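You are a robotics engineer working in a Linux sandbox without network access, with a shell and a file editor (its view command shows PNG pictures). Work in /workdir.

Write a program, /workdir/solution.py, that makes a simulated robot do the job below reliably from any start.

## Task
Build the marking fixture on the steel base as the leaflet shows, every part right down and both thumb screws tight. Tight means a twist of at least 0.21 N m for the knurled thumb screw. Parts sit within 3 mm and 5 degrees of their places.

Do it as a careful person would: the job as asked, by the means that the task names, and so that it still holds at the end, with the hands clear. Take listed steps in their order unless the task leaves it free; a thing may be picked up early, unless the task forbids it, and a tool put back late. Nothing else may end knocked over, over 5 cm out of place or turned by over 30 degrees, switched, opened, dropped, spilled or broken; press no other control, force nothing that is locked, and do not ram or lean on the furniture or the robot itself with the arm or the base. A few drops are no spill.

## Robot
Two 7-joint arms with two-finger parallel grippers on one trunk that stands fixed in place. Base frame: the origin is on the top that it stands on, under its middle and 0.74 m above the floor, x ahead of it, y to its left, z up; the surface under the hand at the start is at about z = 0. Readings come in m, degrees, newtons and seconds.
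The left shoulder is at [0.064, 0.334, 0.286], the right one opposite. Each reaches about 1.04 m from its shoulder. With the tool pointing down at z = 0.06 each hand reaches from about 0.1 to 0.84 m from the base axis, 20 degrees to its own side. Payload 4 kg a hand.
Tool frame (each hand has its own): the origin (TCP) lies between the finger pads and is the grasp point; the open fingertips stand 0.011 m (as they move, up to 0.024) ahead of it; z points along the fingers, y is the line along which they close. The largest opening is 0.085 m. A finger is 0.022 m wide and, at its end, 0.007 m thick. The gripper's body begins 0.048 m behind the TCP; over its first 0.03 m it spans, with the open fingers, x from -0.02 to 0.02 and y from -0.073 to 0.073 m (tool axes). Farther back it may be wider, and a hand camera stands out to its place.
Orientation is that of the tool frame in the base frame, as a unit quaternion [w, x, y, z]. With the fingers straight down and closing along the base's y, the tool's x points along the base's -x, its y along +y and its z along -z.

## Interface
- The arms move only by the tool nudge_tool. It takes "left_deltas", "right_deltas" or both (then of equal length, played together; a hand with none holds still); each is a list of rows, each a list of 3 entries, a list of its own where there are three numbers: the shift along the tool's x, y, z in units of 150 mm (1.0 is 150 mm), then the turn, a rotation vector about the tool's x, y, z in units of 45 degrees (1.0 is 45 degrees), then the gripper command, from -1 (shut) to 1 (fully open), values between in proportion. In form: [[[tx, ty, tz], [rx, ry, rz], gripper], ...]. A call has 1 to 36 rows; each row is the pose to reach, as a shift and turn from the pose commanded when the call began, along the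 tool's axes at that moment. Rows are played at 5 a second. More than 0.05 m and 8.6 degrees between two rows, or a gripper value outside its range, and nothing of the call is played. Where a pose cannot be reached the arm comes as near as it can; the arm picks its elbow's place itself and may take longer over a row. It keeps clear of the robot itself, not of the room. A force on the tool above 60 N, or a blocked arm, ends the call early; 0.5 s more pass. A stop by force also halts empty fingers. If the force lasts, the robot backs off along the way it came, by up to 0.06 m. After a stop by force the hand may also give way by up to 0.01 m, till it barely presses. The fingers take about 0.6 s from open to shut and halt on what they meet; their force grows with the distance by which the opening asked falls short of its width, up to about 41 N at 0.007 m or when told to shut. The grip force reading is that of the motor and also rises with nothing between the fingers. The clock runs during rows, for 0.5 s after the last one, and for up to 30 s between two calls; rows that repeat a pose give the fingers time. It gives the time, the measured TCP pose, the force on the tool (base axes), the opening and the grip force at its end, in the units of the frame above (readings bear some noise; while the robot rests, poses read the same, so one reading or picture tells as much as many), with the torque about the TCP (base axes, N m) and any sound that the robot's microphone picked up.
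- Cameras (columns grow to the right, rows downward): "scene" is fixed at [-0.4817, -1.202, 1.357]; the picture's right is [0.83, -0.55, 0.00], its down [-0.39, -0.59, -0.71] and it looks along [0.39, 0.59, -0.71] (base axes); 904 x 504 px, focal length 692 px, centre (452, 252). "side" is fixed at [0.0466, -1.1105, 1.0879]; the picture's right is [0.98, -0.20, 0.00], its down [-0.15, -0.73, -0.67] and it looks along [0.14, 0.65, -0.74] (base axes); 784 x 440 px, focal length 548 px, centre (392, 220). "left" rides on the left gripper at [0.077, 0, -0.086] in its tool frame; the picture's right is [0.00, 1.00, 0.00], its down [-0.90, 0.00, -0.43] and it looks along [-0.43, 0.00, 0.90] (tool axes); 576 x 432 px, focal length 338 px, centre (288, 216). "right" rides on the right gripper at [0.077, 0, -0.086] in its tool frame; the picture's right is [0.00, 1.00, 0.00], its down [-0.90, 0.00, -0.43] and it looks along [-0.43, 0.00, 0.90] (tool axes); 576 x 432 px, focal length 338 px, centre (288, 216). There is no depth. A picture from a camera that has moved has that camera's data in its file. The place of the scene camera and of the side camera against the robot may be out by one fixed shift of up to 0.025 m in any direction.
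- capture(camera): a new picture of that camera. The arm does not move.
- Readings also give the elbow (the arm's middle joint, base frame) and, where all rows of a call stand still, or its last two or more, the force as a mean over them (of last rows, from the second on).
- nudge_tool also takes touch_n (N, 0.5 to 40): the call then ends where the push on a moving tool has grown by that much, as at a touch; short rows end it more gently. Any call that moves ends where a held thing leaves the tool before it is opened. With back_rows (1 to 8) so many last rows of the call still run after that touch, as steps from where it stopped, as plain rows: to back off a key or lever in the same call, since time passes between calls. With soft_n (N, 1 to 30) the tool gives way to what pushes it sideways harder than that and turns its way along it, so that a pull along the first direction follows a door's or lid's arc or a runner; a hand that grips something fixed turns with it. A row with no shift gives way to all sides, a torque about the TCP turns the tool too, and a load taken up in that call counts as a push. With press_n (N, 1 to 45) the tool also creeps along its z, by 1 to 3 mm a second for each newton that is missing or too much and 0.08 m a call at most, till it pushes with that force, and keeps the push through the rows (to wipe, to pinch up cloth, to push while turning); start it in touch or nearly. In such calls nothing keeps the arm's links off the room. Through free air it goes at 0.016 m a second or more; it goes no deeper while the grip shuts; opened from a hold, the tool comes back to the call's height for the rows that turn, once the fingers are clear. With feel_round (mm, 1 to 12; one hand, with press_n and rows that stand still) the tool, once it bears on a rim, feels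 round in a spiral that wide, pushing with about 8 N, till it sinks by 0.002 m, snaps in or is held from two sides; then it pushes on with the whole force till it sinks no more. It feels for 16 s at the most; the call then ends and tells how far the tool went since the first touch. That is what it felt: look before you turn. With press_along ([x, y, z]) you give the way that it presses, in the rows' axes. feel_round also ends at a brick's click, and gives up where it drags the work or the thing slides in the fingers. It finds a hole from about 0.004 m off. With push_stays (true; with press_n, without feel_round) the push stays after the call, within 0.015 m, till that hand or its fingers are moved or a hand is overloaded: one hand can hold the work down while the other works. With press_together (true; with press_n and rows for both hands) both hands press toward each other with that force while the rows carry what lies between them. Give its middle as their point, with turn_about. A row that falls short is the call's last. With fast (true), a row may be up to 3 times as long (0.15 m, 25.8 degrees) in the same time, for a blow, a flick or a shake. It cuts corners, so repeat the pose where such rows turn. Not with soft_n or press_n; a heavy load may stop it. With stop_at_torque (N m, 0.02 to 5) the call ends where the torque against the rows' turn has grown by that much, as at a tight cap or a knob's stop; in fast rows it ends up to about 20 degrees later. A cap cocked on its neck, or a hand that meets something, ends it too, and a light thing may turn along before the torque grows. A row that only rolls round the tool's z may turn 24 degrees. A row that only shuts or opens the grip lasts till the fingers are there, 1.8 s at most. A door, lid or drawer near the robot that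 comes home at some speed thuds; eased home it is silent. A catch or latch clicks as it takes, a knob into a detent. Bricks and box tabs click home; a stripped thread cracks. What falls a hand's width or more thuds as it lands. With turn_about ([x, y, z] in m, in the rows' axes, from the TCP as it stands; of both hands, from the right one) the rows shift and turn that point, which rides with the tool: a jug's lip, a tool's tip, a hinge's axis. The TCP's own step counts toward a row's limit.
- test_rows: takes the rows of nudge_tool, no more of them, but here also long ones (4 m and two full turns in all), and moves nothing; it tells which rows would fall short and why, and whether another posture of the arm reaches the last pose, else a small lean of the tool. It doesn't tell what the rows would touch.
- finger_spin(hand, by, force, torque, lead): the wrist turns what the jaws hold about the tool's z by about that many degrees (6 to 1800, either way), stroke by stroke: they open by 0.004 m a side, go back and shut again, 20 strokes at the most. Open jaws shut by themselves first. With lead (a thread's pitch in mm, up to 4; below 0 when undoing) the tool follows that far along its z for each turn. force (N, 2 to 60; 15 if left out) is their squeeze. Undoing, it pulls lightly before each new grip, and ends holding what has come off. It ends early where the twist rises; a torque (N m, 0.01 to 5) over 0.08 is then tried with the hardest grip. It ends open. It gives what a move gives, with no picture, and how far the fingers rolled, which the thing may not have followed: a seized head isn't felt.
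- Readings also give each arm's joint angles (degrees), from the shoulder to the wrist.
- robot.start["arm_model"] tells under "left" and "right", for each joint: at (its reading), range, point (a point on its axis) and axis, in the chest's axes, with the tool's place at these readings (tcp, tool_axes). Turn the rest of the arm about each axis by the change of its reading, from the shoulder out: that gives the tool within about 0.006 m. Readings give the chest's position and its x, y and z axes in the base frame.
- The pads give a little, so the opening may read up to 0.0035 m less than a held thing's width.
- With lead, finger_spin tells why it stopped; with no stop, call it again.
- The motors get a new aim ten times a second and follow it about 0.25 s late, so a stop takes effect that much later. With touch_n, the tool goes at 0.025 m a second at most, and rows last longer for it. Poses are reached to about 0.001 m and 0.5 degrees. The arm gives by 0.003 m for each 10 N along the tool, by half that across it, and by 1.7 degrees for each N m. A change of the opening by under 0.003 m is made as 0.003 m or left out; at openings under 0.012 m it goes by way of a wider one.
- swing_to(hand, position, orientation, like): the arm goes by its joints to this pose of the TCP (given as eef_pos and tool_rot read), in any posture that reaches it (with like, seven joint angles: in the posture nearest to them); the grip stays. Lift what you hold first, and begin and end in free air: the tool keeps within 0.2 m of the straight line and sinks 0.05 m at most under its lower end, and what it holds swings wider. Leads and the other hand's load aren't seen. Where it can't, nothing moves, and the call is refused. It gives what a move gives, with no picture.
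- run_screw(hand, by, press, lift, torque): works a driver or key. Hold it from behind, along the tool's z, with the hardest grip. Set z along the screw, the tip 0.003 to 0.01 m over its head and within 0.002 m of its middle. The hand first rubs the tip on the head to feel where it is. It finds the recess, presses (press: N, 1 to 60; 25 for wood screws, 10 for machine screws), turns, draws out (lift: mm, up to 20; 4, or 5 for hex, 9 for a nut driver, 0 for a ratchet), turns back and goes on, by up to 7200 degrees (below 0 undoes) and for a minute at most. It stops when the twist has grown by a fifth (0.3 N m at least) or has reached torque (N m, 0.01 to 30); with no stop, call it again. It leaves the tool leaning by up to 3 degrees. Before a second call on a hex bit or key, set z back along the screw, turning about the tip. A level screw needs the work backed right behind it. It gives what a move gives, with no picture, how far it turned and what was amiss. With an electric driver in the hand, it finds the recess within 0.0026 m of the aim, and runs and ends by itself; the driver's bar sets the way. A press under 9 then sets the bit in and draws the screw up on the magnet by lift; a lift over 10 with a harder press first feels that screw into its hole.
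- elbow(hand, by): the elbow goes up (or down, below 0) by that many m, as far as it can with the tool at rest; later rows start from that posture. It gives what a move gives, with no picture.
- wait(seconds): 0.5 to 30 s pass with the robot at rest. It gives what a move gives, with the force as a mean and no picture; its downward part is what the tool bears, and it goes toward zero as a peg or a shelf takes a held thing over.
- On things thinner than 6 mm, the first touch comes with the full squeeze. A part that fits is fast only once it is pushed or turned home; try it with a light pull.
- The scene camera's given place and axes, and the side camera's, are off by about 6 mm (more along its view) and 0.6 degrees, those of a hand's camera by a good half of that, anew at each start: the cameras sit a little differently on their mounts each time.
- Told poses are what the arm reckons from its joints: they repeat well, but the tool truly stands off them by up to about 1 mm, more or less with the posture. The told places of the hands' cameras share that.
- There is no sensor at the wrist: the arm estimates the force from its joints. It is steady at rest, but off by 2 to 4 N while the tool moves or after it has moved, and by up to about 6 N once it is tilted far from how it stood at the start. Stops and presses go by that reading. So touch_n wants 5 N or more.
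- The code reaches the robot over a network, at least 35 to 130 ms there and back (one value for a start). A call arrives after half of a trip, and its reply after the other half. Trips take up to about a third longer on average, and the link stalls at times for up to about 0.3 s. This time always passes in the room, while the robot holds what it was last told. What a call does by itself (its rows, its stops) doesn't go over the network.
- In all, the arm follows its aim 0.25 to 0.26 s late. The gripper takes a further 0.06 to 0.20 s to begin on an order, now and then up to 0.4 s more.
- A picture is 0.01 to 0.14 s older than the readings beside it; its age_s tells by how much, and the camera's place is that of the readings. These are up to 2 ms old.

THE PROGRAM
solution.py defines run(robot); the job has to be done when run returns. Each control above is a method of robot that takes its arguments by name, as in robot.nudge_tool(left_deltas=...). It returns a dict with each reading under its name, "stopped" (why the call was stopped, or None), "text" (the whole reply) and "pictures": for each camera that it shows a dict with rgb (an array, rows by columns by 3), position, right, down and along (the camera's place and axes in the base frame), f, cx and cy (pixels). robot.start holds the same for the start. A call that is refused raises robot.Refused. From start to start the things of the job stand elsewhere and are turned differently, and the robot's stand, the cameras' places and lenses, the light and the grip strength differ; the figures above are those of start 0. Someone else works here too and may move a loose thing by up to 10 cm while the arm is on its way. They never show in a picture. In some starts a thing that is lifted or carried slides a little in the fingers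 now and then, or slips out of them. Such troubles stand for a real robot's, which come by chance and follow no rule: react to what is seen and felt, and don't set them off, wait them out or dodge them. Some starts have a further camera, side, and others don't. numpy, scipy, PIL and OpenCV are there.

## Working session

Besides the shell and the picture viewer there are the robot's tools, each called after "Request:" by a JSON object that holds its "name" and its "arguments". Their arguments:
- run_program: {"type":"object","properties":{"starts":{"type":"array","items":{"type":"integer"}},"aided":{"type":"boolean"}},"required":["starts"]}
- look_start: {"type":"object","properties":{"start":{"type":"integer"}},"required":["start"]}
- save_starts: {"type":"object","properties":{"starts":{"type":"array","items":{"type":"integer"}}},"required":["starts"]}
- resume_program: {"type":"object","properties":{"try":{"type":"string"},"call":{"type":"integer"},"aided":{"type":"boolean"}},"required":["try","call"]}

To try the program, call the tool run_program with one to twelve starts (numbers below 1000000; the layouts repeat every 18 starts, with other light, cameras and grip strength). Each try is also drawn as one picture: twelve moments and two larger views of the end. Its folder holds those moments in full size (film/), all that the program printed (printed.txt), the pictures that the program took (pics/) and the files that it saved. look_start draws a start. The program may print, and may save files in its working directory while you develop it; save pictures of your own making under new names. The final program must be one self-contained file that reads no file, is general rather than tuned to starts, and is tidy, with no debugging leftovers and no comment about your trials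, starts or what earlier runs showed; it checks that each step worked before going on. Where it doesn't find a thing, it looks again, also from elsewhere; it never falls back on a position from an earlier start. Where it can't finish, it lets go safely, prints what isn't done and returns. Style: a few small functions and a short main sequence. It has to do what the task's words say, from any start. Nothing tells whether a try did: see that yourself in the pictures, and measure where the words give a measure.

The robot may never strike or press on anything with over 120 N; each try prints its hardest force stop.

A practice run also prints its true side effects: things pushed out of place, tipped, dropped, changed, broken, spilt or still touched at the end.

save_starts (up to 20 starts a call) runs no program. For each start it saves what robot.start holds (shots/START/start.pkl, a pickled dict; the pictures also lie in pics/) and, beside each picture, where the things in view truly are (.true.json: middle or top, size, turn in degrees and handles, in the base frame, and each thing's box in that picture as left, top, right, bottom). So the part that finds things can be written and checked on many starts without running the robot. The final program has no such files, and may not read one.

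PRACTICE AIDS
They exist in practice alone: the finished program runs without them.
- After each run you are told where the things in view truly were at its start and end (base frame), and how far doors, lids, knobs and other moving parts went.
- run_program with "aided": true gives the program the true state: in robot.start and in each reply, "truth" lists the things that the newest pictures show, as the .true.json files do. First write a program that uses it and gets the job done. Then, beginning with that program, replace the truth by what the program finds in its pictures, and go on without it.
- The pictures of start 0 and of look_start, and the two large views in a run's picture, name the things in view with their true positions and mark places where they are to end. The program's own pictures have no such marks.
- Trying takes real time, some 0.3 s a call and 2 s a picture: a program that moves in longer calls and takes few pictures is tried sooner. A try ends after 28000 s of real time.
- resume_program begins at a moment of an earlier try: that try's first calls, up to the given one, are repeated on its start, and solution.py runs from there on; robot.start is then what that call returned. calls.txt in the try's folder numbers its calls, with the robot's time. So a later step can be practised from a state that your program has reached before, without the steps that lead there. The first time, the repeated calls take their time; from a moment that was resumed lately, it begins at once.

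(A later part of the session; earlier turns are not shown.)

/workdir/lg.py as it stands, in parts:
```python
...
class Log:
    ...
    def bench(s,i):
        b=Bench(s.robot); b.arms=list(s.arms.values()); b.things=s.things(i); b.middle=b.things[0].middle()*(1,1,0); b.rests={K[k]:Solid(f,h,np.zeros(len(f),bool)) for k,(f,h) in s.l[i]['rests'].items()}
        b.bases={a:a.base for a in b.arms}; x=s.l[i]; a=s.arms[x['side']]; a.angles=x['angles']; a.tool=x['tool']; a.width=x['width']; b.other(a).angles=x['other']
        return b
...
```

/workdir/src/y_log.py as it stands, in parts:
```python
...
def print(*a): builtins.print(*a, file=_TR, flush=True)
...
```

```bash
cd /workdir && cat src/g_skills.py src/y_log.py src/z_drop.py; cat mkfinal.py
```

```text
# ---------------------------------------------------------------- the work

def holds(arm, grip):
    return abs(arm.width - grip.width) < min(4 * MM, 0.6 * grip.width)


def check_hold(arm, grip):
    if not holds(arm, grip):
        raise Trouble(f"the {grip.kind.name} is not in the hand")


def go_over(bench, arm, posture, load=None):
    bench.park(bench.other(arm))
    if not bench.go(arm, posture[None], load):
        arm.shun(posture)
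        raise Trouble(f"the {arm.side} arm finds no clear way")


def edge_in(arm, goal):
    """Takes the tool the last stretch to the goal, slowly, and stops at a touch."""
    arm.line(goal, 5 * MM, touch_n=10)
    if length(arm.tool[:3, 3] - goal[:3, 3]) > 3 * MM:
        arm.shun(arm.angles)
        raise Trouble("something is in the hand's way")


def straddle(arm, goal):
    """Sets the wide open fingers about a thing that is just as wide: one against its edge first, then the other."""
    edge = shift(y=OPEN / 2, z=fingertip(OPEN) - 4 * MM)
    tilted = goal @ edge @ turn(x=8) @ inverse(edge)
    edge_in(arm, tilted @ shift(y=4 * MM))
    arm.line(tilted @ shift(y=-MM), 2 * MM)
    arm.line(goal @ shift(y=-4 * MM), MM, touch_n=12)


def close_on(arm, grip, frame):
    """Brings the open hand about the part in this pose, and shuts it."""
    (straddle if grip.width == OPEN else edge_in)(arm, grip.tool(frame))
    arm.grip(0)
    check_hold(arm, grip)


def rise(arm, balls):
    arm.line(lofted(arm.tool, balls), 0.02)


def withdraw(arm, grip):
    """Opens the hand, and takes it back and up from where it worked."""
    is_free = arm.width < 0.4 * grip.width and arm.tool[2, 3] > LOFT + 0.02
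    arm.grip(grip.width + SPARE)
    if not is_free:
        arm.line(arm.tool @ shift(z=-BACK), 0.02)
    rise(arm, hand_balls(arm.width))


def reach_for(bench, part, arm, grip, way):
    """Brings the open hand before the part, and takes a last look at it."""
    arm.grip(grip.width + SPARE)
    go_over(bench, arm, way.empty)
    arm.line(grip.tool(way.frame) @ shift(z=-BACK))
    seen = Thing(part.kind, way.frame)
    support = fit(seen, [bench.view(arm)], bench.scene(part), (3, 3, 0.5, 0.5, 0.5, 2))
    print("  hover", round(support, 2), ((seen.frame - way.frame)[:3, 3] / MM).round(1))  # DEV
    if support < 0.3:
        rise(arm, hand_balls(arm.width))
        raise Trouble(f"the {part.kind.name} is not where it was")
    part.frame = seen.frame


def press_down(arm, force, shifts=np.zeros((2, 3)), **options):
    """Presses the tool straight down, while it makes these shifts."""
    goals = [pose(each) @ arm.tool for each in shifts]
    return arm.play(goals, press_n=force, press_along=(arm.tool[:3, :3].T @ -UP).tolist(), **options)


def set_in(arm, grip, goal, depth):
    """Lowers the held part to the goal, feeling for the hole of this depth where it lands on the rim."""
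    rim = depth
    for width, share in ((4, 0.45), (6, 0.45), (8, 0.75)):
        arm.line(shift(z=rim + 0.015) @ grip.tool(goal), 0.02)
        check_hold(arm, grip)
        arm.line(shift(z=rim + 0.006) @ grip.tool(goal), 0.01)
        for options in ({"feel_round": width}, {}):
            r = press_down(arm, 10, **options)
            check_hold(arm, grip)
            print("  press", options, (((arm.tool @ grip.held) - goal)[:3, 3] / MM).round(1), arm.force, (r["stopped"] or "")[-90:-44])  # DEV
            height = (arm.tool @ grip.held)[2, 3] - goal[2, 3]
            if height < rim - depth + share * min(depth, 0.027):
                return
        rim = max(rim, height)  # The part may have slid down in the fingers.
    raise Trouble(f"the {grip.kind.name} does not go in")


def set_down(arm, grip, goal):
    """Lowers the held part till it bears on what is under it."""
    arm.line(shift(z=0.03) @ grip.tool(goal), 0.02)
    arm.line(shift(z=-3 * MM) @ grip.tool(goal), 2 * MM, touch_n=8)


def carry(bench, arm, grip, way):
    """Lifts the held part and takes it over its place."""
    rise(arm, grip.balls())
    check_hold(arm, grip)
    go_over(bench, arm, way.loaded, grip)
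    check_hold(arm, grip)


def deliver(bench, part, move, put):
    """Takes the held part where the move says and puts it there; failing that back, or else straight down."""
    arm, grip = move.arm, move.grip
    for way, goal, put in ((move.place, bench.as_reckoned(arm, move.place.frame), put), (move.pick, part.frame, set_down)):
        try:
            if way and holds(arm, grip):
                carry(bench, arm, grip, way)
                put(arm, grip, goal)
                part.frame = goal
                return
        except Trouble as trouble:
            print(f"{part.kind.name}: {trouble}")
    if holds(arm, grip):
        arm.line(shift(z=-part.kind.solid.at(arm.tool @ grip.held).lowest()) @ arm.tool, touch_n=8)
    print("  LOST at", (arm.tool @ grip.held)[:3, 3].round(3), "from", part.frame[:3, 3].round(3), arm.width)  # DEV
    part.frame, part.rating = pose(arm.tool[:3, 3] * (1, 1, 0)), 0


def transfer(bench, part, move, put):
    """Picks the part up, delivers it and takes the hand away."""
    reach_for(bench, part, move.arm, move.grip, move.pick)
    try:
        close_on(move.arm, move.grip, part.frame)
        bench.things.remove(part)
        deliver(bench, part, move, put)
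        bench.things.append(part)
    finally:
        withdraw(move.arm, move.grip)


def pass_across(bench, shield, give, take, put):
    """Takes the shield to its seat by way of both hands."""
    def hand_over(giver, grip, _):
        take.arm.grip(take.grip.width + SPARE)
        if not bench.go(take.arm, take.pick.empty[None]):
            raise Trouble("the hands cannot meet")
        try:
            close_on(take.arm, take.grip, giver.tool @ grip.held)
        except Trouble:
            withdraw(take.arm, take.grip)
            raise

    transfer(bench, shield, give, hand_over)
    if holds(take.arm, take.grip):
        bench.things.remove(shield)
        deliver(bench, shield, Move(arm=take.arm, grip=take.grip, place=take.place), put)
        bench.things.append(shield)
        withdraw(take.arm, take.grip)


def is_seated(bench, arm, part, seat):
    """Whether views from several sides show a part like this one right down in the seat, and the right way round."""
    def support(thing):
        return fit(thing, views, bench.scene(part), (1.5, 1.5, 4, 1, 1, 1), reach=4 * MM)

    views = []
    for lean in (35, 28, 20):
        seen = Thing(part.kind, bench.as_reckoned(arm, seat))
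        views += bench.look(arm, seen.middle(), 0.24 + 0.8 * part.kind.size, lean, 2)
        if len(views) > 1:
            turned = support(Thing(POST, seen.frame @ turn(z=180))) if part.kind is POST else 0
            print("  seated", len(views), round(support(s := Thing(part.kind, seen.frame)), 2), round(turned, 2), ((s.frame - seat)[:3, 3] / MM).round(1))  # DEV
            if support(seen) > max(0.45, turned - 0.02) and seen.frame[2, 3] - seat[2, 3] < 2.5 * MM:
                return True
    print("  NOT SEATED")  # DEV
    return False


def drag(bench, part):
    """Draws a part that leaves the fingers no room into the open, pressing on it from above."""
    move, out = dragging_move(bench, part)
    arm, start = move.arm, move.grip.tool(move.pick.frame)
    print("  DRAG", arm.side, start[:3, 3].round(3), out.round(3))  # DEV
    arm.grip(0)
    go_over(bench, arm, move.pick.empty)
    try:
        arm.line(start @ shift(z=-BACK))
        edge_in(arm, shift(z=4 * MM) @ start)
        press_down(arm, 6)
        press_down(arm, 6, np.linspace(out / 14, out, 14))
        part.frame = pose(out) @ part.frame
    finally:
        withdraw(arm, move.grip)


def advance(bench, part, seat, depth):
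    """Takes the part to its seat or a step toward that, and gives the arm that carried it, if any did."""
    move, is_direct = choose_move(bench, part, seat)
    put = functools.partial(set_in, depth=depth) if is_direct else set_down
    if move.arm is None and part.kind is SHIELD and (moves := passing_moves(bench, part, seat)):
        print("  PASS", moves[0].arm.side, round(moves[0].cost, 2), (moves[0].grip.held[:3, 3] / MM).round())  # DEV
        pass_across(bench, part, *moves, put)
        return moves[1].arm
    if move.arm is None:
        drag(bench, part)
    elif can_carry(bench, move):
        transfer(bench, part, move, put)
        return move.arm
    return None


def mount(bench, step):
    """Finds a part for the step and seats it."""
    seat, failures = step.seat(bench.things[0].frame), 0
    for _ in range(20):
        try:
            part = bench.locate(step.kind, failures // 2)
            arm = advance(bench, part, seat, step.depth * MM)
            if arm and length((part.frame - seat)[:2, 3]) < 0.05 and is_seated(bench, arm, part, seat):
                part.frame, part.rating, part.mounted = seat, 1, True
                return part
        except Lost:
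            raise
        except Trouble as trouble:
            print(f"{step.kind.name}: {trouble}")
            failures += 1
    raise Trouble(f"the {step.kind.name} could not be seated")


def spin(bench, screw, move, torque):
    """Spins the screw down, and tells whether the twist rose to this torque."""
    reach_for(bench, screw, move.arm, move.grip, move.pick)
    try:
        edge_in(move.arm, move.grip.tool(screw.frame))
        for _ in range(3):
            reply = move.arm.read(bench.robot.finger_spin(hand=move.arm.side, by=1000, force=15, torque=torque, lead=1.0))
            print("  spun", move.arm.side, (move.arm.tool[:3, 3] / MM).round(1), [l for l in reply["text"].split("\n") if "rolled" in l or "stop" in l or "strokes" in l])  # DEV
            if reply["stopped"]:
                return "rose to the torque" in reply["stopped"]
        return False
    finally:
        withdraw(move.arm, move.grip)


def tighten(bench, screw):
    """Turns the thumb screw till it is right down and tight."""
    down = shift(z=-6 * MM) @ screw.frame
    for torque in (0.3, 0.3, 0.25, 0.25):
        try:
            move = spinning_move(bench, screw)
            is_tight = spin(bench, screw, move, torque)
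            if is_seated(bench, move.arm, screw, down):
                screw.frame = down
                if is_tight:
                    return
        except Trouble as trouble:
            print(f"{SCREW.name}: {trouble}")
    raise Trouble("a thumb screw could not be tightened")


def run(robot):
    bench = Bench(robot)
    try:
        bench.survey()
        for step in STEPS:
            part = mount(bench, step)
            if step.kind is SCREW:
                tighten(bench, part)
        print("The fixture is built.")
    except Trouble as trouble:
        print(f"Not finished: {trouble}")
    for arm in bench.arms:
        bench.go(arm, PARKED[None])


# ---- dev logging
import pickle, time, inspect, builtins, traceback
np.set_printoptions(precision=3, suppress=True, linewidth=200)
_TR = open('trace.txt', 'w')
def print(*a): builtins.print(*a, file=_TR, flush=True)
_FAILS, _NOTES = [], []
_LOG, _T0, _STATE = [], time.process_time(), {'t': 0}
_NAME = {PLATE: 'blue nest', SHIELD: 'orange', DOWEL: 'dowel', SCREW: 'knurled', SPIGOT: 'round sp', PIN: 'brass', POST: 'grooved', SCREW_BLOCK: 'screw block', SPIGOT_BLOCK: 'spigot block', LEAFLET: 'fixture'}
def _centre(t):
    s = t.kind.solid; lo = (s.frames[:, 2, 3] - s.halves[:, 2]).min(); hi = (s.frames[:, 2, 3] + s.halves[:, 2]).max()
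    return (t.frame @ [0, 0, (lo + hi) / 2, 1])[:3]
def _things(b): return [(t.kind.name, t.frame, t.rating, t.mounted) for t in b.things]
_read = Arm.read
def read(self, reply):
    _STATE['t'] = reply.get('time_s', 0); _STATE['ff'] = reply.get(self.side + '_finger_force')
    if reply.get('stopped') and 'sank' not in reply['stopped']: print('   STOP', inspect.stack()[3].function, reply['stopped'][:130])
    snd = [l for l in reply.get('text', '').split('\n') if 'sound' in l or 'heard' in l or 'thud' in l]
    if snd: print('   SOUND', snd)
    return _read(self, reply)
Arm.read = read
def view(self, arm):
    arm.read(self.robot.wait(seconds=0.5)); r = self.robot.capture(camera=arm.side); pic = r["pictures"][arm.side]
    balls = np.vstack([each.balls() for each in self.arms])
    if r.get('truth'): _STATE['truth'] = r['truth']
    if len(_LOG) >= 120 and len(_LOG) < 330: cv2.imwrite(f'view{len(_LOG)}.png', pic['rgb'][..., ::-1])
    _LOG.append(dict(tag=[f.function for f in inspect.stack()[1:5]], side=arm.side, tool=arm.tool, angles=arm.angles, width=arm.width, t=_STATE['t'], other=self.other(arm).angles,
        pic={k: v for k, v in pic.items() if k != 'rgb'}, balls=balls.astype('f4'), truth=r.get('truth'), things=_things(self), mount=arm.mount_error, base=self.bases.get(arm), rests={k.name: (v.frames, v.halves) for k, v in self.rests.items()}, extra=dict(_STATE.get('extra', {}))))
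    if len(_LOG) == 1: _LOG[0]['start'] = {k: v for k, v in self.robot.start.items() if k not in ('pictures', 'text', 'truth')}
    if _STATE['t'] > _LIMIT: raise Lost('dev time limit')
    return View(pic, arm, balls)
Bench.view = view
def _dump(): pickle.dump(_LOG, open('log.pkl', 'wb'))
def _err(t):
    tr = [x for x in _STATE.get('truth', []) if 'centre' in x and x['name'].startswith(_NAME[t.kind])]
    if not tr: return ''
    x = min(tr, key=lambda x: length(_centre(t) - x['centre']))
    return f"err {((_centre(t) - x['centre']) / MM).round(1)} true t{x.get('tilt')} y{x.get('yaw')}"
def _desc(t): return f"{t.kind.name.split()[-1]} {(_centre(t) / MM).round().astype(int)} t{tilt(t.frame):.0f} h{np.degrees(np.arctan2(t.frame[1, 0], t.frame[0, 0])):.0f} r{t.rating:.2f}"
def _stamp(): return f"[t{_STATE['t']:.0f} v{len(_LOG)} cpu{time.process_time() - _T0:.0f}]"
_update = Bench.update
def update(self, views, expected=None):
    before = {t: t.rating for t in self.things}; _update(self, views, expected)
    new = [_desc(t) for t in self.things if t not in before]; doubt = [_desc(t) for t in before if t.rating < SURE and t.rating != before[t]]
    print(' update', _stamp(), len(views), 'new', new, *(['doubt', doubt] if doubt else []))
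Bench.update = update
_examine = Bench.examine
def examine(self, thing):
    if thing.rating < SURE: print(' lead', _desc(thing))
    return _examine(self, thing)
Bench.examine = examine
_cal = Bench.calibrate
def calibrate(self, arm, base):
    r = _cal(self, arm, base); print(' cal', _stamp(), arm.side, r, (base.frame[:3, 3] / MM).round(1), (arm.mount_error * 1000).round(1)); return r
Bench.calibrate = calibrate
_choose = choose_move
def choose_move(bench, part, seat):
    print(' part', _desc(part), _err(part)); m, d = _choose(bench, part, seat); g = m.grip
    if not g: _NOTES.append('drag'); return m, d
    _STATE['extra'] = dict(kind=part.kind.name, held=g.held, width=g.width, pick=m.pick.frame, place=m.place.frame)
    if not d: _NOTES.append('aside ' + part.kind.name.split()[-1])
    print(' move', _stamp(), 'direct' if d else 'ASIDE', f"C{m.cost:.2f} {m.arm.side} g{g.cost:.2f} c{m.pick.cost:.2f}/{m.place.cost:.2f} lean{180 - tilt(g.tool(m.pick.frame)):.0f}/{180 - tilt(g.tool(m.place.frame)):.0f}"); return m, d
_go_over, _swing, _RNG = go_over, Arm.swing, np.random.default_rng()
def go_over(bench, arm, posture, load=None):
    k = load and load.kind.name.split()[-1]
    drop = load and _RNG.random() < _DROP.get(k, 0) and sum(n.startswith('DROP') for n in _NOTES) < _DROPS and 'DROP ' + k not in _NOTES
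    _STATE['kind'] = k
    if drop and _RNG.random() < 0.2: _let_fall(arm); return
    bench.park(bench.other(arm))
    _STATE['throw'] = drop
    try: _go_over(bench, arm, posture, load)
    finally: drop, _STATE['throw'] = _STATE['throw'], False
    if drop: _let_fall(arm)
def swing(self, angles, may_split=True):
    if _STATE.get('throw') and _RNG.random() < 0.85:
        _STATE['throw'] = False
        f = _RNG.uniform(0.05, 1); far = abs(angles - self.angles).max()
        a, b = (self.angles + (angles - self.angles) * np.clip(f + d / far, 0, 1) for d in (-12, 12))
        _swing(self, a)
        tools = self.chain(np.linspace(self.angles, b, 8))[0][1:]; g = [-1] * 2 + [min(1, 2 * (self.width + 0.025) / OPEN - 1)] * 5
        steps = inverse(self.tool) @ tools
        try: self.read(self.robot.nudge_tool(**{self.side + "_deltas": [[(s[:3, 3] / 0.15).tolist(), (rotvec(s) / 45).tolist(), k] for s, k in zip(steps, g)]}))
        except self.robot.Refused as e: print('  dev refused', e)
        _let_fall(self); raise Trouble('dev drop')
    return _swing(self, angles, may_split)
Arm.swing = swing
def _let_fall(arm):
    print('  DEV DROP at', arm.tool[:3, 3].round(3)); _NOTES.append('DROP ' + _STATE['kind']); arm.grip(min(OPEN, arm.width + 0.012)); arm.grip(0)
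_mount = mount
def mount(bench, step):
    print('STEP', step.kind.name, step.place, _stamp())
    try: p = _mount(bench, step); print(' done', _err(p)); return p
    except Trouble as e:
        print('FAILED', e); _FAILS.append(step.kind.name); raise
    finally: _dump()
_run = run
def run(robot):
    try: _run(robot)
    except Exception: print(traceback.format_exc()); _FAILS.append('CRASH')
    finally: _dump(); print('END', _stamp()); builtins.print('END', _stamp(), _FAILS, _NOTES)
_LIMIT, _DROP, _DROPS = 4500, {}, 0
_DROP, _DROPS = dict(dowel=.3, screw=.3, spigot=.2, pin=.2, post=.3, shield=.9, plate=.6), 7
_LIMIT = 6000
import glob, re, ast
src = "\n\n\n".join(open(f).read().strip("\n") for f in sorted(glob.glob('/workdir/src/[a-g]_*.py'))) + "\n"
src = "".join(l for l in src.splitlines(True) if '# DEV' not in l)
src = src.replace("r = press_down(", "press_down(")
ast.parse(src)
open('/workdir/solution.py', 'w').write(src)
```

```bash
cd /workdir && cat ed.py tr.sh t_seat.py && ls && ls -d tries/* 2>/dev/null | tail -5
```

```text
A,B,C,D,E_,F,G,Y=('/workdir/src/'+n+'.py' for n in('a_geometry','b_arm','c_things','d_vision','e_bench','f_grips','g_skills','y_log'))
def sub(f,a,b):
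    s=open(f).read(); assert s.count(a)==1,(f,a,s.count(a)); open(f,'w').write(s.replace(a,b))
def between(f,a,b,new):
    s=open(f).read(); i=s.index(a); j=s.index(b,i) if b else len(s); open(f,'w').write(s[:i]+new+s[j:])
#!/bin/sh
# tr.sh RUN : the notable lines of a trace
awk '/^  press \{.feel_round.: 4\}/&&/sank/{next} /^  held 0\.[6-9]/{next} /^  hover 0\.[5-9]/{next} /^  seated True/{next} /^ done/{next} /^  spun/{next} /^ cal.*True/{next} /new \[\]$/{next} {print}' runs/$1/trace.txt | sed "s/ cpu[0-9]*//; s/'//g" | cut -c1-${2:-170}
from t_close import *
import multiprocessing as mp
def go(run):
    L=Log(run); out=[]; idx=[i for i,x in enumerate(L.l) if 'is_seated' in x['tag'] and 'tighten' not in x['tag']]
    gs=[]
    for i in idx:
        if gs and gs[-1][-1]==i-1: gs[-1].append(i)
        else: gs.append([i])
    for g in gs:
        if len(g)<2 or (g[-1]>=len(L.files) and not glob.glob(L.dir+f'/view{g[-1]}.png')): continue
        b=L.bench(g[0]); views=[L.view(i) for i in g[:2]]; n=sum(t.mounted for t in b.things)-1; arm=views[0].arm
        truth=[y for y in L.l[g[1]]['truth'] if 'centre' in y]
        for k,step in enumerate(STEPS):
            if k==n or (k>n and step.kind is STEPS[n].kind) or (k==n+1):
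                seat=step.seat(b.things[0].frame); t=Thing(step.kind,b.as_reckoned(arm,seat))
                if len(witnesses(t,views,Solid(),0.9))<2: continue
                there=[y for y in truth if y['name'].startswith(NAME[step.kind]) and length(y['centre']-centre(t))<0.005]
                loose=[x for x in b.things if not x.mounted and x.kind is step.kind and length(x.middle()-t.middle())<0.06]
                s=fit(t,views,b.scene(*loose),(1.5,1.5,4,1,1,1),reach=4*MM)
                out.append((step.kind.name,bool(there),s,(t.frame-seat)[2,3]/MM,run,g[0]))
    return out
runs=[d.split('/')[-1] for d in sorted(glob.glob('/workdir/runs/*')) if d.split('/')[-1][:3] in sys.argv[1].split(',')]
with mp.Pool(2) as P: R=sum(P.map(go,runs,1),[])
for name in sorted({r[0] for r in R}):
    p=np.array([r[2:4] for r in R if r[0]==name and r[1]]); n=sorted([r[2] for r in R if r[0]==name and not r[1]])
    print(f'{name:13s} n{len(p)} lowest',np.sort(p[:,0])[:4].round(2),'median',np.median(p[:,0]).round(2),'dz',p[:,1].min().round(1),np.sort(p[:,1])[-3:].round(1),f'| empty n{len(n)}',np.round(n[-4:],2))
body.py
col1.py
crops.py
data
dev_list.py
dv.py
ed.py
kin0.py
lg.py
lib0.py
meas1.py
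mk.sh
mkfinal.py
mkr.py
mkx.py
old
pics
runs
sheet.py
shots
show_survey.py
showlog.py
solution.py
src
start0
t_base.py
t_bench.py
t_case.py
t_close.py
t_dbg.py
t_find.py
t_held.py
t_leaf.py
t_mask.py
t_mast.py
t_mem.py
t_mv.py
t_odd.py
t_one.py
t_ortho.py
t_over.py
t_ph.py
t_plan.py
t_post.py
t_rand.py
t_seat.py
t_see.py
t_stat.py
t_stat2.py
t_tint.py
t_tint2.py
t_why.py
t_x.py
tf.sh
tp.sh
tr.sh
util0.py
v
variants.py
x1.py
x2.py
x3.py
x4.py
x5.py
x6.py
x7.py
x8.py
x9.py
```

```bash
cd /workdir && cat lg.py | head -70; ./tr.sh 039_start78 | sed -n 1,60p
```

```text
from dv import *
import glob,json,io
from PIL import Image
K={k.name:k for k in (BASE,)+LARGE+SMALL}
NAME={PLATE:'blue nest',SHIELD:'orange',DOWEL:'dowel',SCREW:'knurled',SPIGOT:'round sp',PIN:'brass',POST:'grooved',SCREW_BLOCK:'screw block',SPIGOT_BLOCK:'spigot block',LEAFLET:'fixture'}
def centre(t):
    s=t.kind.solid; lo=(s.frames[:,2,3]-s.halves[:,2]).min(); hi=(s.frames[:,2,3]+s.halves[:,2]).max()
    return (t.frame@[0,0,(lo+hi)/2,1])[:3]
class Log:
    def __init__(s,run):
        s.dir=(glob.glob(f'/workdir/runs/{run}')+glob.glob(f'/workdir/runs/{run}*'))[0]; s.l=pickle.load(open(s.dir+'/log.pkl','rb'))
        s.files=[f for f in sorted(glob.glob(s.dir+'/pics/*.png'),key=lambda f:int(f.split('/')[-1].split('_')[0])) if not f.split('/')[-1].startswith('000')]
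        r=R(); r.start=s.l[0].get('start') or pickle.load(open(f"/workdir/data/survey{int(s.dir.split('start')[1])%18}.pkl",'rb'))['start']; s.robot=r
        s.arms={}
        for side in('left','right'):
            a=s.arms[side]=Arm(r,side); last=[x for x in s.l if x['side']==side][-1]; a.mount_error=last['mount']; a.base=last['base']
    def rgb(s,i):
        f=f'{s.dir}/view{i%len(s.l)}.png'
        return np.array(Image.open(f if glob.glob(f) else s.files[i]).convert('RGB'))
    def view(s,i): x=s.l[i]; return View(dict(x['pic'],rgb=s.rgb(i)),s.arms[x['side']],x['balls'].astype(float))
    def things(s,i): return [Thing(K[n],f,r,m) for n,f,r,m in s.l[i]['things']]
    def bench(s,i):
        b=Bench(s.robot); b.arms=list(s.arms.values()); b.things=s.things(i); b.middle=b.things[0].middle()*(1,1,0); b.rests={K[k]:Solid(f,h,np.zeros(len(f),bool)) for k,(f,h) in s.l[i]['rests'].items()}
        b.bases={a:a.base for a in b.arms}; x=s.l[i]; a=s.arms[x['side']]; a.angles=x['angles']; a.tool=x['tool']; a.width=x['width']; b.other(a).angles=x['other']
        return b
    def show(s,ids,name='t',cols=3,scale=1):
        ims=[]
        for i in ids:
            im=s.rgb(i); cv2.putText(im,f"{i} {s.l[i]['tag'][0]} t{s.l[i]['t']:.0f} {s.l[i]['side'][0]}",(5,20),0,0.6,(255,255,0),2); ims.append(im)
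        sheet(ims,name,cols,scale)
    def groups(s,tag='close_up'):
        out=[]
        for i,x in enumerate(s.l):
            if tag in x['tag']:
                if out and out[-1][-1]==i-1 and len(out[-1])<3: out[-1].append(i)
                else: out.append([i])
        return out
if __name__=='__main__': Log(sys.argv[1]).show(list(map(int,sys.argv[2:])),scale=0.7)
 update [t158 v22] 12 new [leaflet [ 638 -162  134] t0 h3 r0.70, shield [ 379 -278   47] t0 h-91 r0.69, plate [289 200  19] t0 h87 r0.85, block [435 355  10] t0 h90 r0.81
STEP dowel (-42, 108) [t158 v22]
 update [t209 v25] 3 new [dowel [ 242 -356   15] t0 h0 r0.93]
 part dowel [ 242 -356   15] t0 h0 r0.93 err [ 0.4 -0.1 -0. ] true t0 y-89.0
 move [t209 v25] direct C1.22 left g0.77 c0.44/0.00 lean0/0
  press {feel_round: 4} [ 1.6  0.4 -0.8] [ 2.7  0.7 10.3] 
  seated 2 0.79 0 [-0.9  1.3 -0.5]
STEP dowel (-42, -108) [t302 v28]
 update [t337 v31] 3 new [dowel [ 171 -176   15] t180 h175 r0.96]
 part dowel [ 171 -176   15] t180 h175 r0.96 err [ 0.3 -0.3 -0. ] true t0 y-167.0
 move [t337 v31] direct C1.12 left g0.77 c0.18/0.17 lean0/0
  press {feel_round: 4} [ 0.8  0.8 -0.5] [2.1 0.3 1.9] ank and bears again, or is held from two sides
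  seated 2 0.76 0 [-2.7  1.7 -1. ]
STEP nest plate (-28, 0) [t393 v34]
 update [t411 v37] 3 new [plate [290 200  18] t0 h87 r0.98]
 part plate [290 200  18] t0 h87 r0.98 err [-1.5  0.5  0.8] true t0 y-4.0
 move [t411 v37] direct C1.47 right g1.25 c0.20/0.02 lean0/0
   SOUND [heard: thud]
  DEV DROP at [0.264 0.143 0.267]
nest plate: dev drop
  LOST at [0.265 0.143 0.246] from [0.291 0.2   0.013] 0.0
 lead plate [264 143   5] t0 h0 r0.00
 update [t481 v41] 3 new [plate [275 178   5] t0 h76 r0.93, post [192 348  53] t6 h154 r0.59]
 update [t501 v44] 3 new [plate [275 178   5] t0 h76 r1.02] doubt [post [192 348  53] t6 h154 r0.11]
 part plate [275 178   5] t0 h76 r1.02 err [-2.   0.6  0.3] true t0 y-14.0
  DRAG right [0.275 0.178 0.034] [ 0.035 -0.02   0.   ]
 update [t567 v47] 3 new [plate [305 162   5] t0 h75 r1.03] doubt [post [192 348  53] t6 h154 r0.09]
 part plate [305 162   5] t0 h75 r1.03 err [-2.   0.3  0.1] true t0 y-15.0
  DRAG left [0.305 0.162 0.034] [-0.04  0.    0.  ]
 update [t608 v50] 3 new [plate [288 163   5] t0 h76 r1.01] doubt [post [192 348  53] t6 h154 r0.11]
 part plate [288 163   5] t0 h76 r1.01 err [-1.9 -0.   0.4] true t0 y-14.0
  DRAG left [0.288 0.163 0.034] [ 0.039 -0.01   0.   ]
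 update [t659 v53] 3 new [plate [312 157   5] t0 h77 r1.01] doubt [post [192 348  53] t6 h154 r0.10]
 part plate [312 157   5] t0 h77 r1.01 err [-1.7  0.7  0.2] true t0 y-13.0
  DRAG left [0.312 0.157 0.034] [-0.039  0.01   0.   ]
 update [t707 v56] 3 new [plate [285 164   6] t0 h77 r1.01] doubt [post [192 348  53] t6 h154 r0.12]
 part plate [285 164   6] t0 h77 r1.01 err [-2.1  0.5  0.7] true t0 y-14.0
  DRAG left [0.285 0.164 0.035] [-0.04  0.    0.  ]
 update [t752 v59] 3 new [plate [261 165   6] t0 h79 r0.84] doubt [post [192 348  53] t6 h154 r0.29]
 part plate [261 165   6] t0 h79 r0.84 err [-1.8  0.3  0.8] true t0 y-12.0
  DRAG right [0.261 0.165 0.035] [ 0.039 -0.01   0.   ]
 update [t808 v62] 3 new [plate [289 159   5] t0 h79 r1.01, screw [199 425  14] t90 h56 r0.55] doubt [shield [ 379 -278   47] t0 h-91 r0.51, screw [ 400 -349   18] t105 h
 part plate [289 159   5] t0 h79 r1.01 err [-1.7  0.3  0.2] true t0 y-12.0
  DRAG left [0.289 0.159 0.034] [-0.04  0.    0.  ]
 update [t864 v65] 3 new [plate [271 161   5] t0 h80 r1.02] doubt [post [192 348  53] t6 h154 r0.11, screw [199 425  14] t90 h56 r0.04]
 part plate [271 161   5] t0 h80 r1.02 err [-1.5  0.1 -0. ] true t0 y-10.0
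  DRAG right [0.271 0.161 0.034] [0.04 0.   0.  ]
 update [t918 v68] 3 new [plate [309 161   5] t0 h78 r1.02, screw [683 287  14] t90 h-40 r0.57] doubt [screw [199 425  14] t90 h56 r0.06]
 part plate [309 161   5] t0 h78 r1.02 err [-1.9 -0.1  0.5] true t0 y-12.0
  DRAG left [0.309 0.161 0.034] [-0.04  0.    0.  ]
 update [t962 v71] 3 new [shield [ 311 -279   36] t89 h84 r0.60, plate [282 162   5] t0 h78 r1.01] doubt [post [192 348  53] t6 h154 r0.08]
 part plate [282 162   5] t0 h78 r1.01 err [-1.8  0.8  0. ] true t0 y-12.0
  DRAG left [0.282 0.162 0.034] [-0.04  0.    0.  ]
 update [t1010 v74] 3 new [plate [262 163   6] t0 h80 r0.86] doubt [post [192 348  53] t6 h154 r0.04]
 part plate [262 163   6] t0 h80 r0.86 err [-2.4  0.1  0.8] true t0 y-11.0
  DRAG right [0.262 0.163 0.035] [0.04 0.   0.  ]
 update [t1078 v77] 3 new [plate [300 164   5] t0 h79 r1.02] doubt [post [192 348  53] t6 h154 r0.14]
 part plate [300 164   5] t0 h79 r1.02 err [-2. -0.  0.] true t0 y-11.0
  DRAG left [0.3   0.164 0.034] [-0.04  0.    0.  ]
 update [t1118 v80] 3 new [plate [267 164   5] t0 h79 r1.02] doubt [post [192 348  53] t6 h154 r0.08]
```

```bash
cd /workdir && OMP_NUM_THREADS=1 python lg.py 039_start78 34 35 36 41 42 43 && OMP_NUM_THREADS=1 python - <<'E'
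from lg import *
L=Log('039_start78'); b=L.bench(43)
print(b.middle); print({k.name:(v.frames[:,:3,3].round(3),v.halves) for k,v in b.rests.items()})
print([ (y['name'],y.get('centre'),y.get('yaw'),y.get('size')) for y in L.l[43]['truth']])
E
```

```text
[ 0.2923 -0.0553  0.    ]
{'leaflet': (array([[ 0.653, -0.161,  0.019]]), array([[0.08 , 0.205, 0.02 ]])), 'beam shield': (array([[ 0.379, -0.278,  0.002],
       [ 0.455, -0.279,  0.011],
       [ 0.303, -0.276,  0.011]]), array([[0.028 , 0.085 , 0.003 ],
       [0.028 , 0.0085, 0.0065],
       [0.028 , 0.0085, 0.0065]])), 'nest plate': (array([[0.189, 0.206, 0.008],
       [0.389, 0.195, 0.008],
       [0.289, 0.2  , 0.004]]), array([[0.033, 0.006, 0.006],
       [0.033, 0.006, 0.006],
       [0.006, 0.1  , 0.002]])), 'spigot block': (array([], shape=(0, 3), dtype=float64), array([], shape=(0, 3), dtype=float64)), 'screw block': (array([], shape=(0, 3), dtype=float64), array([], shape=(0, 3), dtype=float64))}
[('blue nest plate', [0.277, 0.177, 0.005], -14.0, [0.3, 0.058, 0.01]), ('dowel pin', [0.25, -0.163, 0.018], -131.0, [0.012, 0.012, 0.03]), ('grooved post', [0.457, -0.38, 0.046], -90.0, [0.024, 0.02, 0.085]), ('dowel pin', [0.25, 0.053, 0.018], 33.0, [0.012, 0.012, 0.03]), ('grooved post', [0.457, -0.44, 0.046], 90.0, [0.024, 0.02, 0.085]), ('round spigot', [0.174, 0.374, 0.011], 55.0, [0.048, 0.048, 0.022]), ('brass stop pin', [0.534, 0.079, 0.019], -143.0, [0.013, 0.013, 0.038]), ('round spigot', [0.517, 0.38, 0.017], -115.0, [0.048, 0.048, 0.022]), ('brass stop pin', [0.447, 0.453, 0.019], 107.0, [0.013, 0.013, 0.038]), ('round spigot', [0.263, 0.369, 0.011], -69.0, [0.048, 0.048, 0.022]), ('brass stop pin', [0.449, -0.041, 0.019], -151.0, [0.013, 0.013, 0.038]), ('orange beam shield', [0.382, -0.279, 0.049],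 -91.0, [0.004, 0.232, 0.085]), ('knurled thumb screw', [0.401, -0.349, 0.018], 89.0, [0.028, 0.028, 0.04]), ('knurled thumb screw', [0.555, -0.477, 0.014], 85.0, [0.028, 0.028, 0.04]), ('plate rest', [0.283, 0.299, 0.006], -133.0, [0.066, 0.212, 0.012]), ('spigot block', [0.437, 0.356, 0.008], -90.0, [0.115, 0.23, 0.016])]
```

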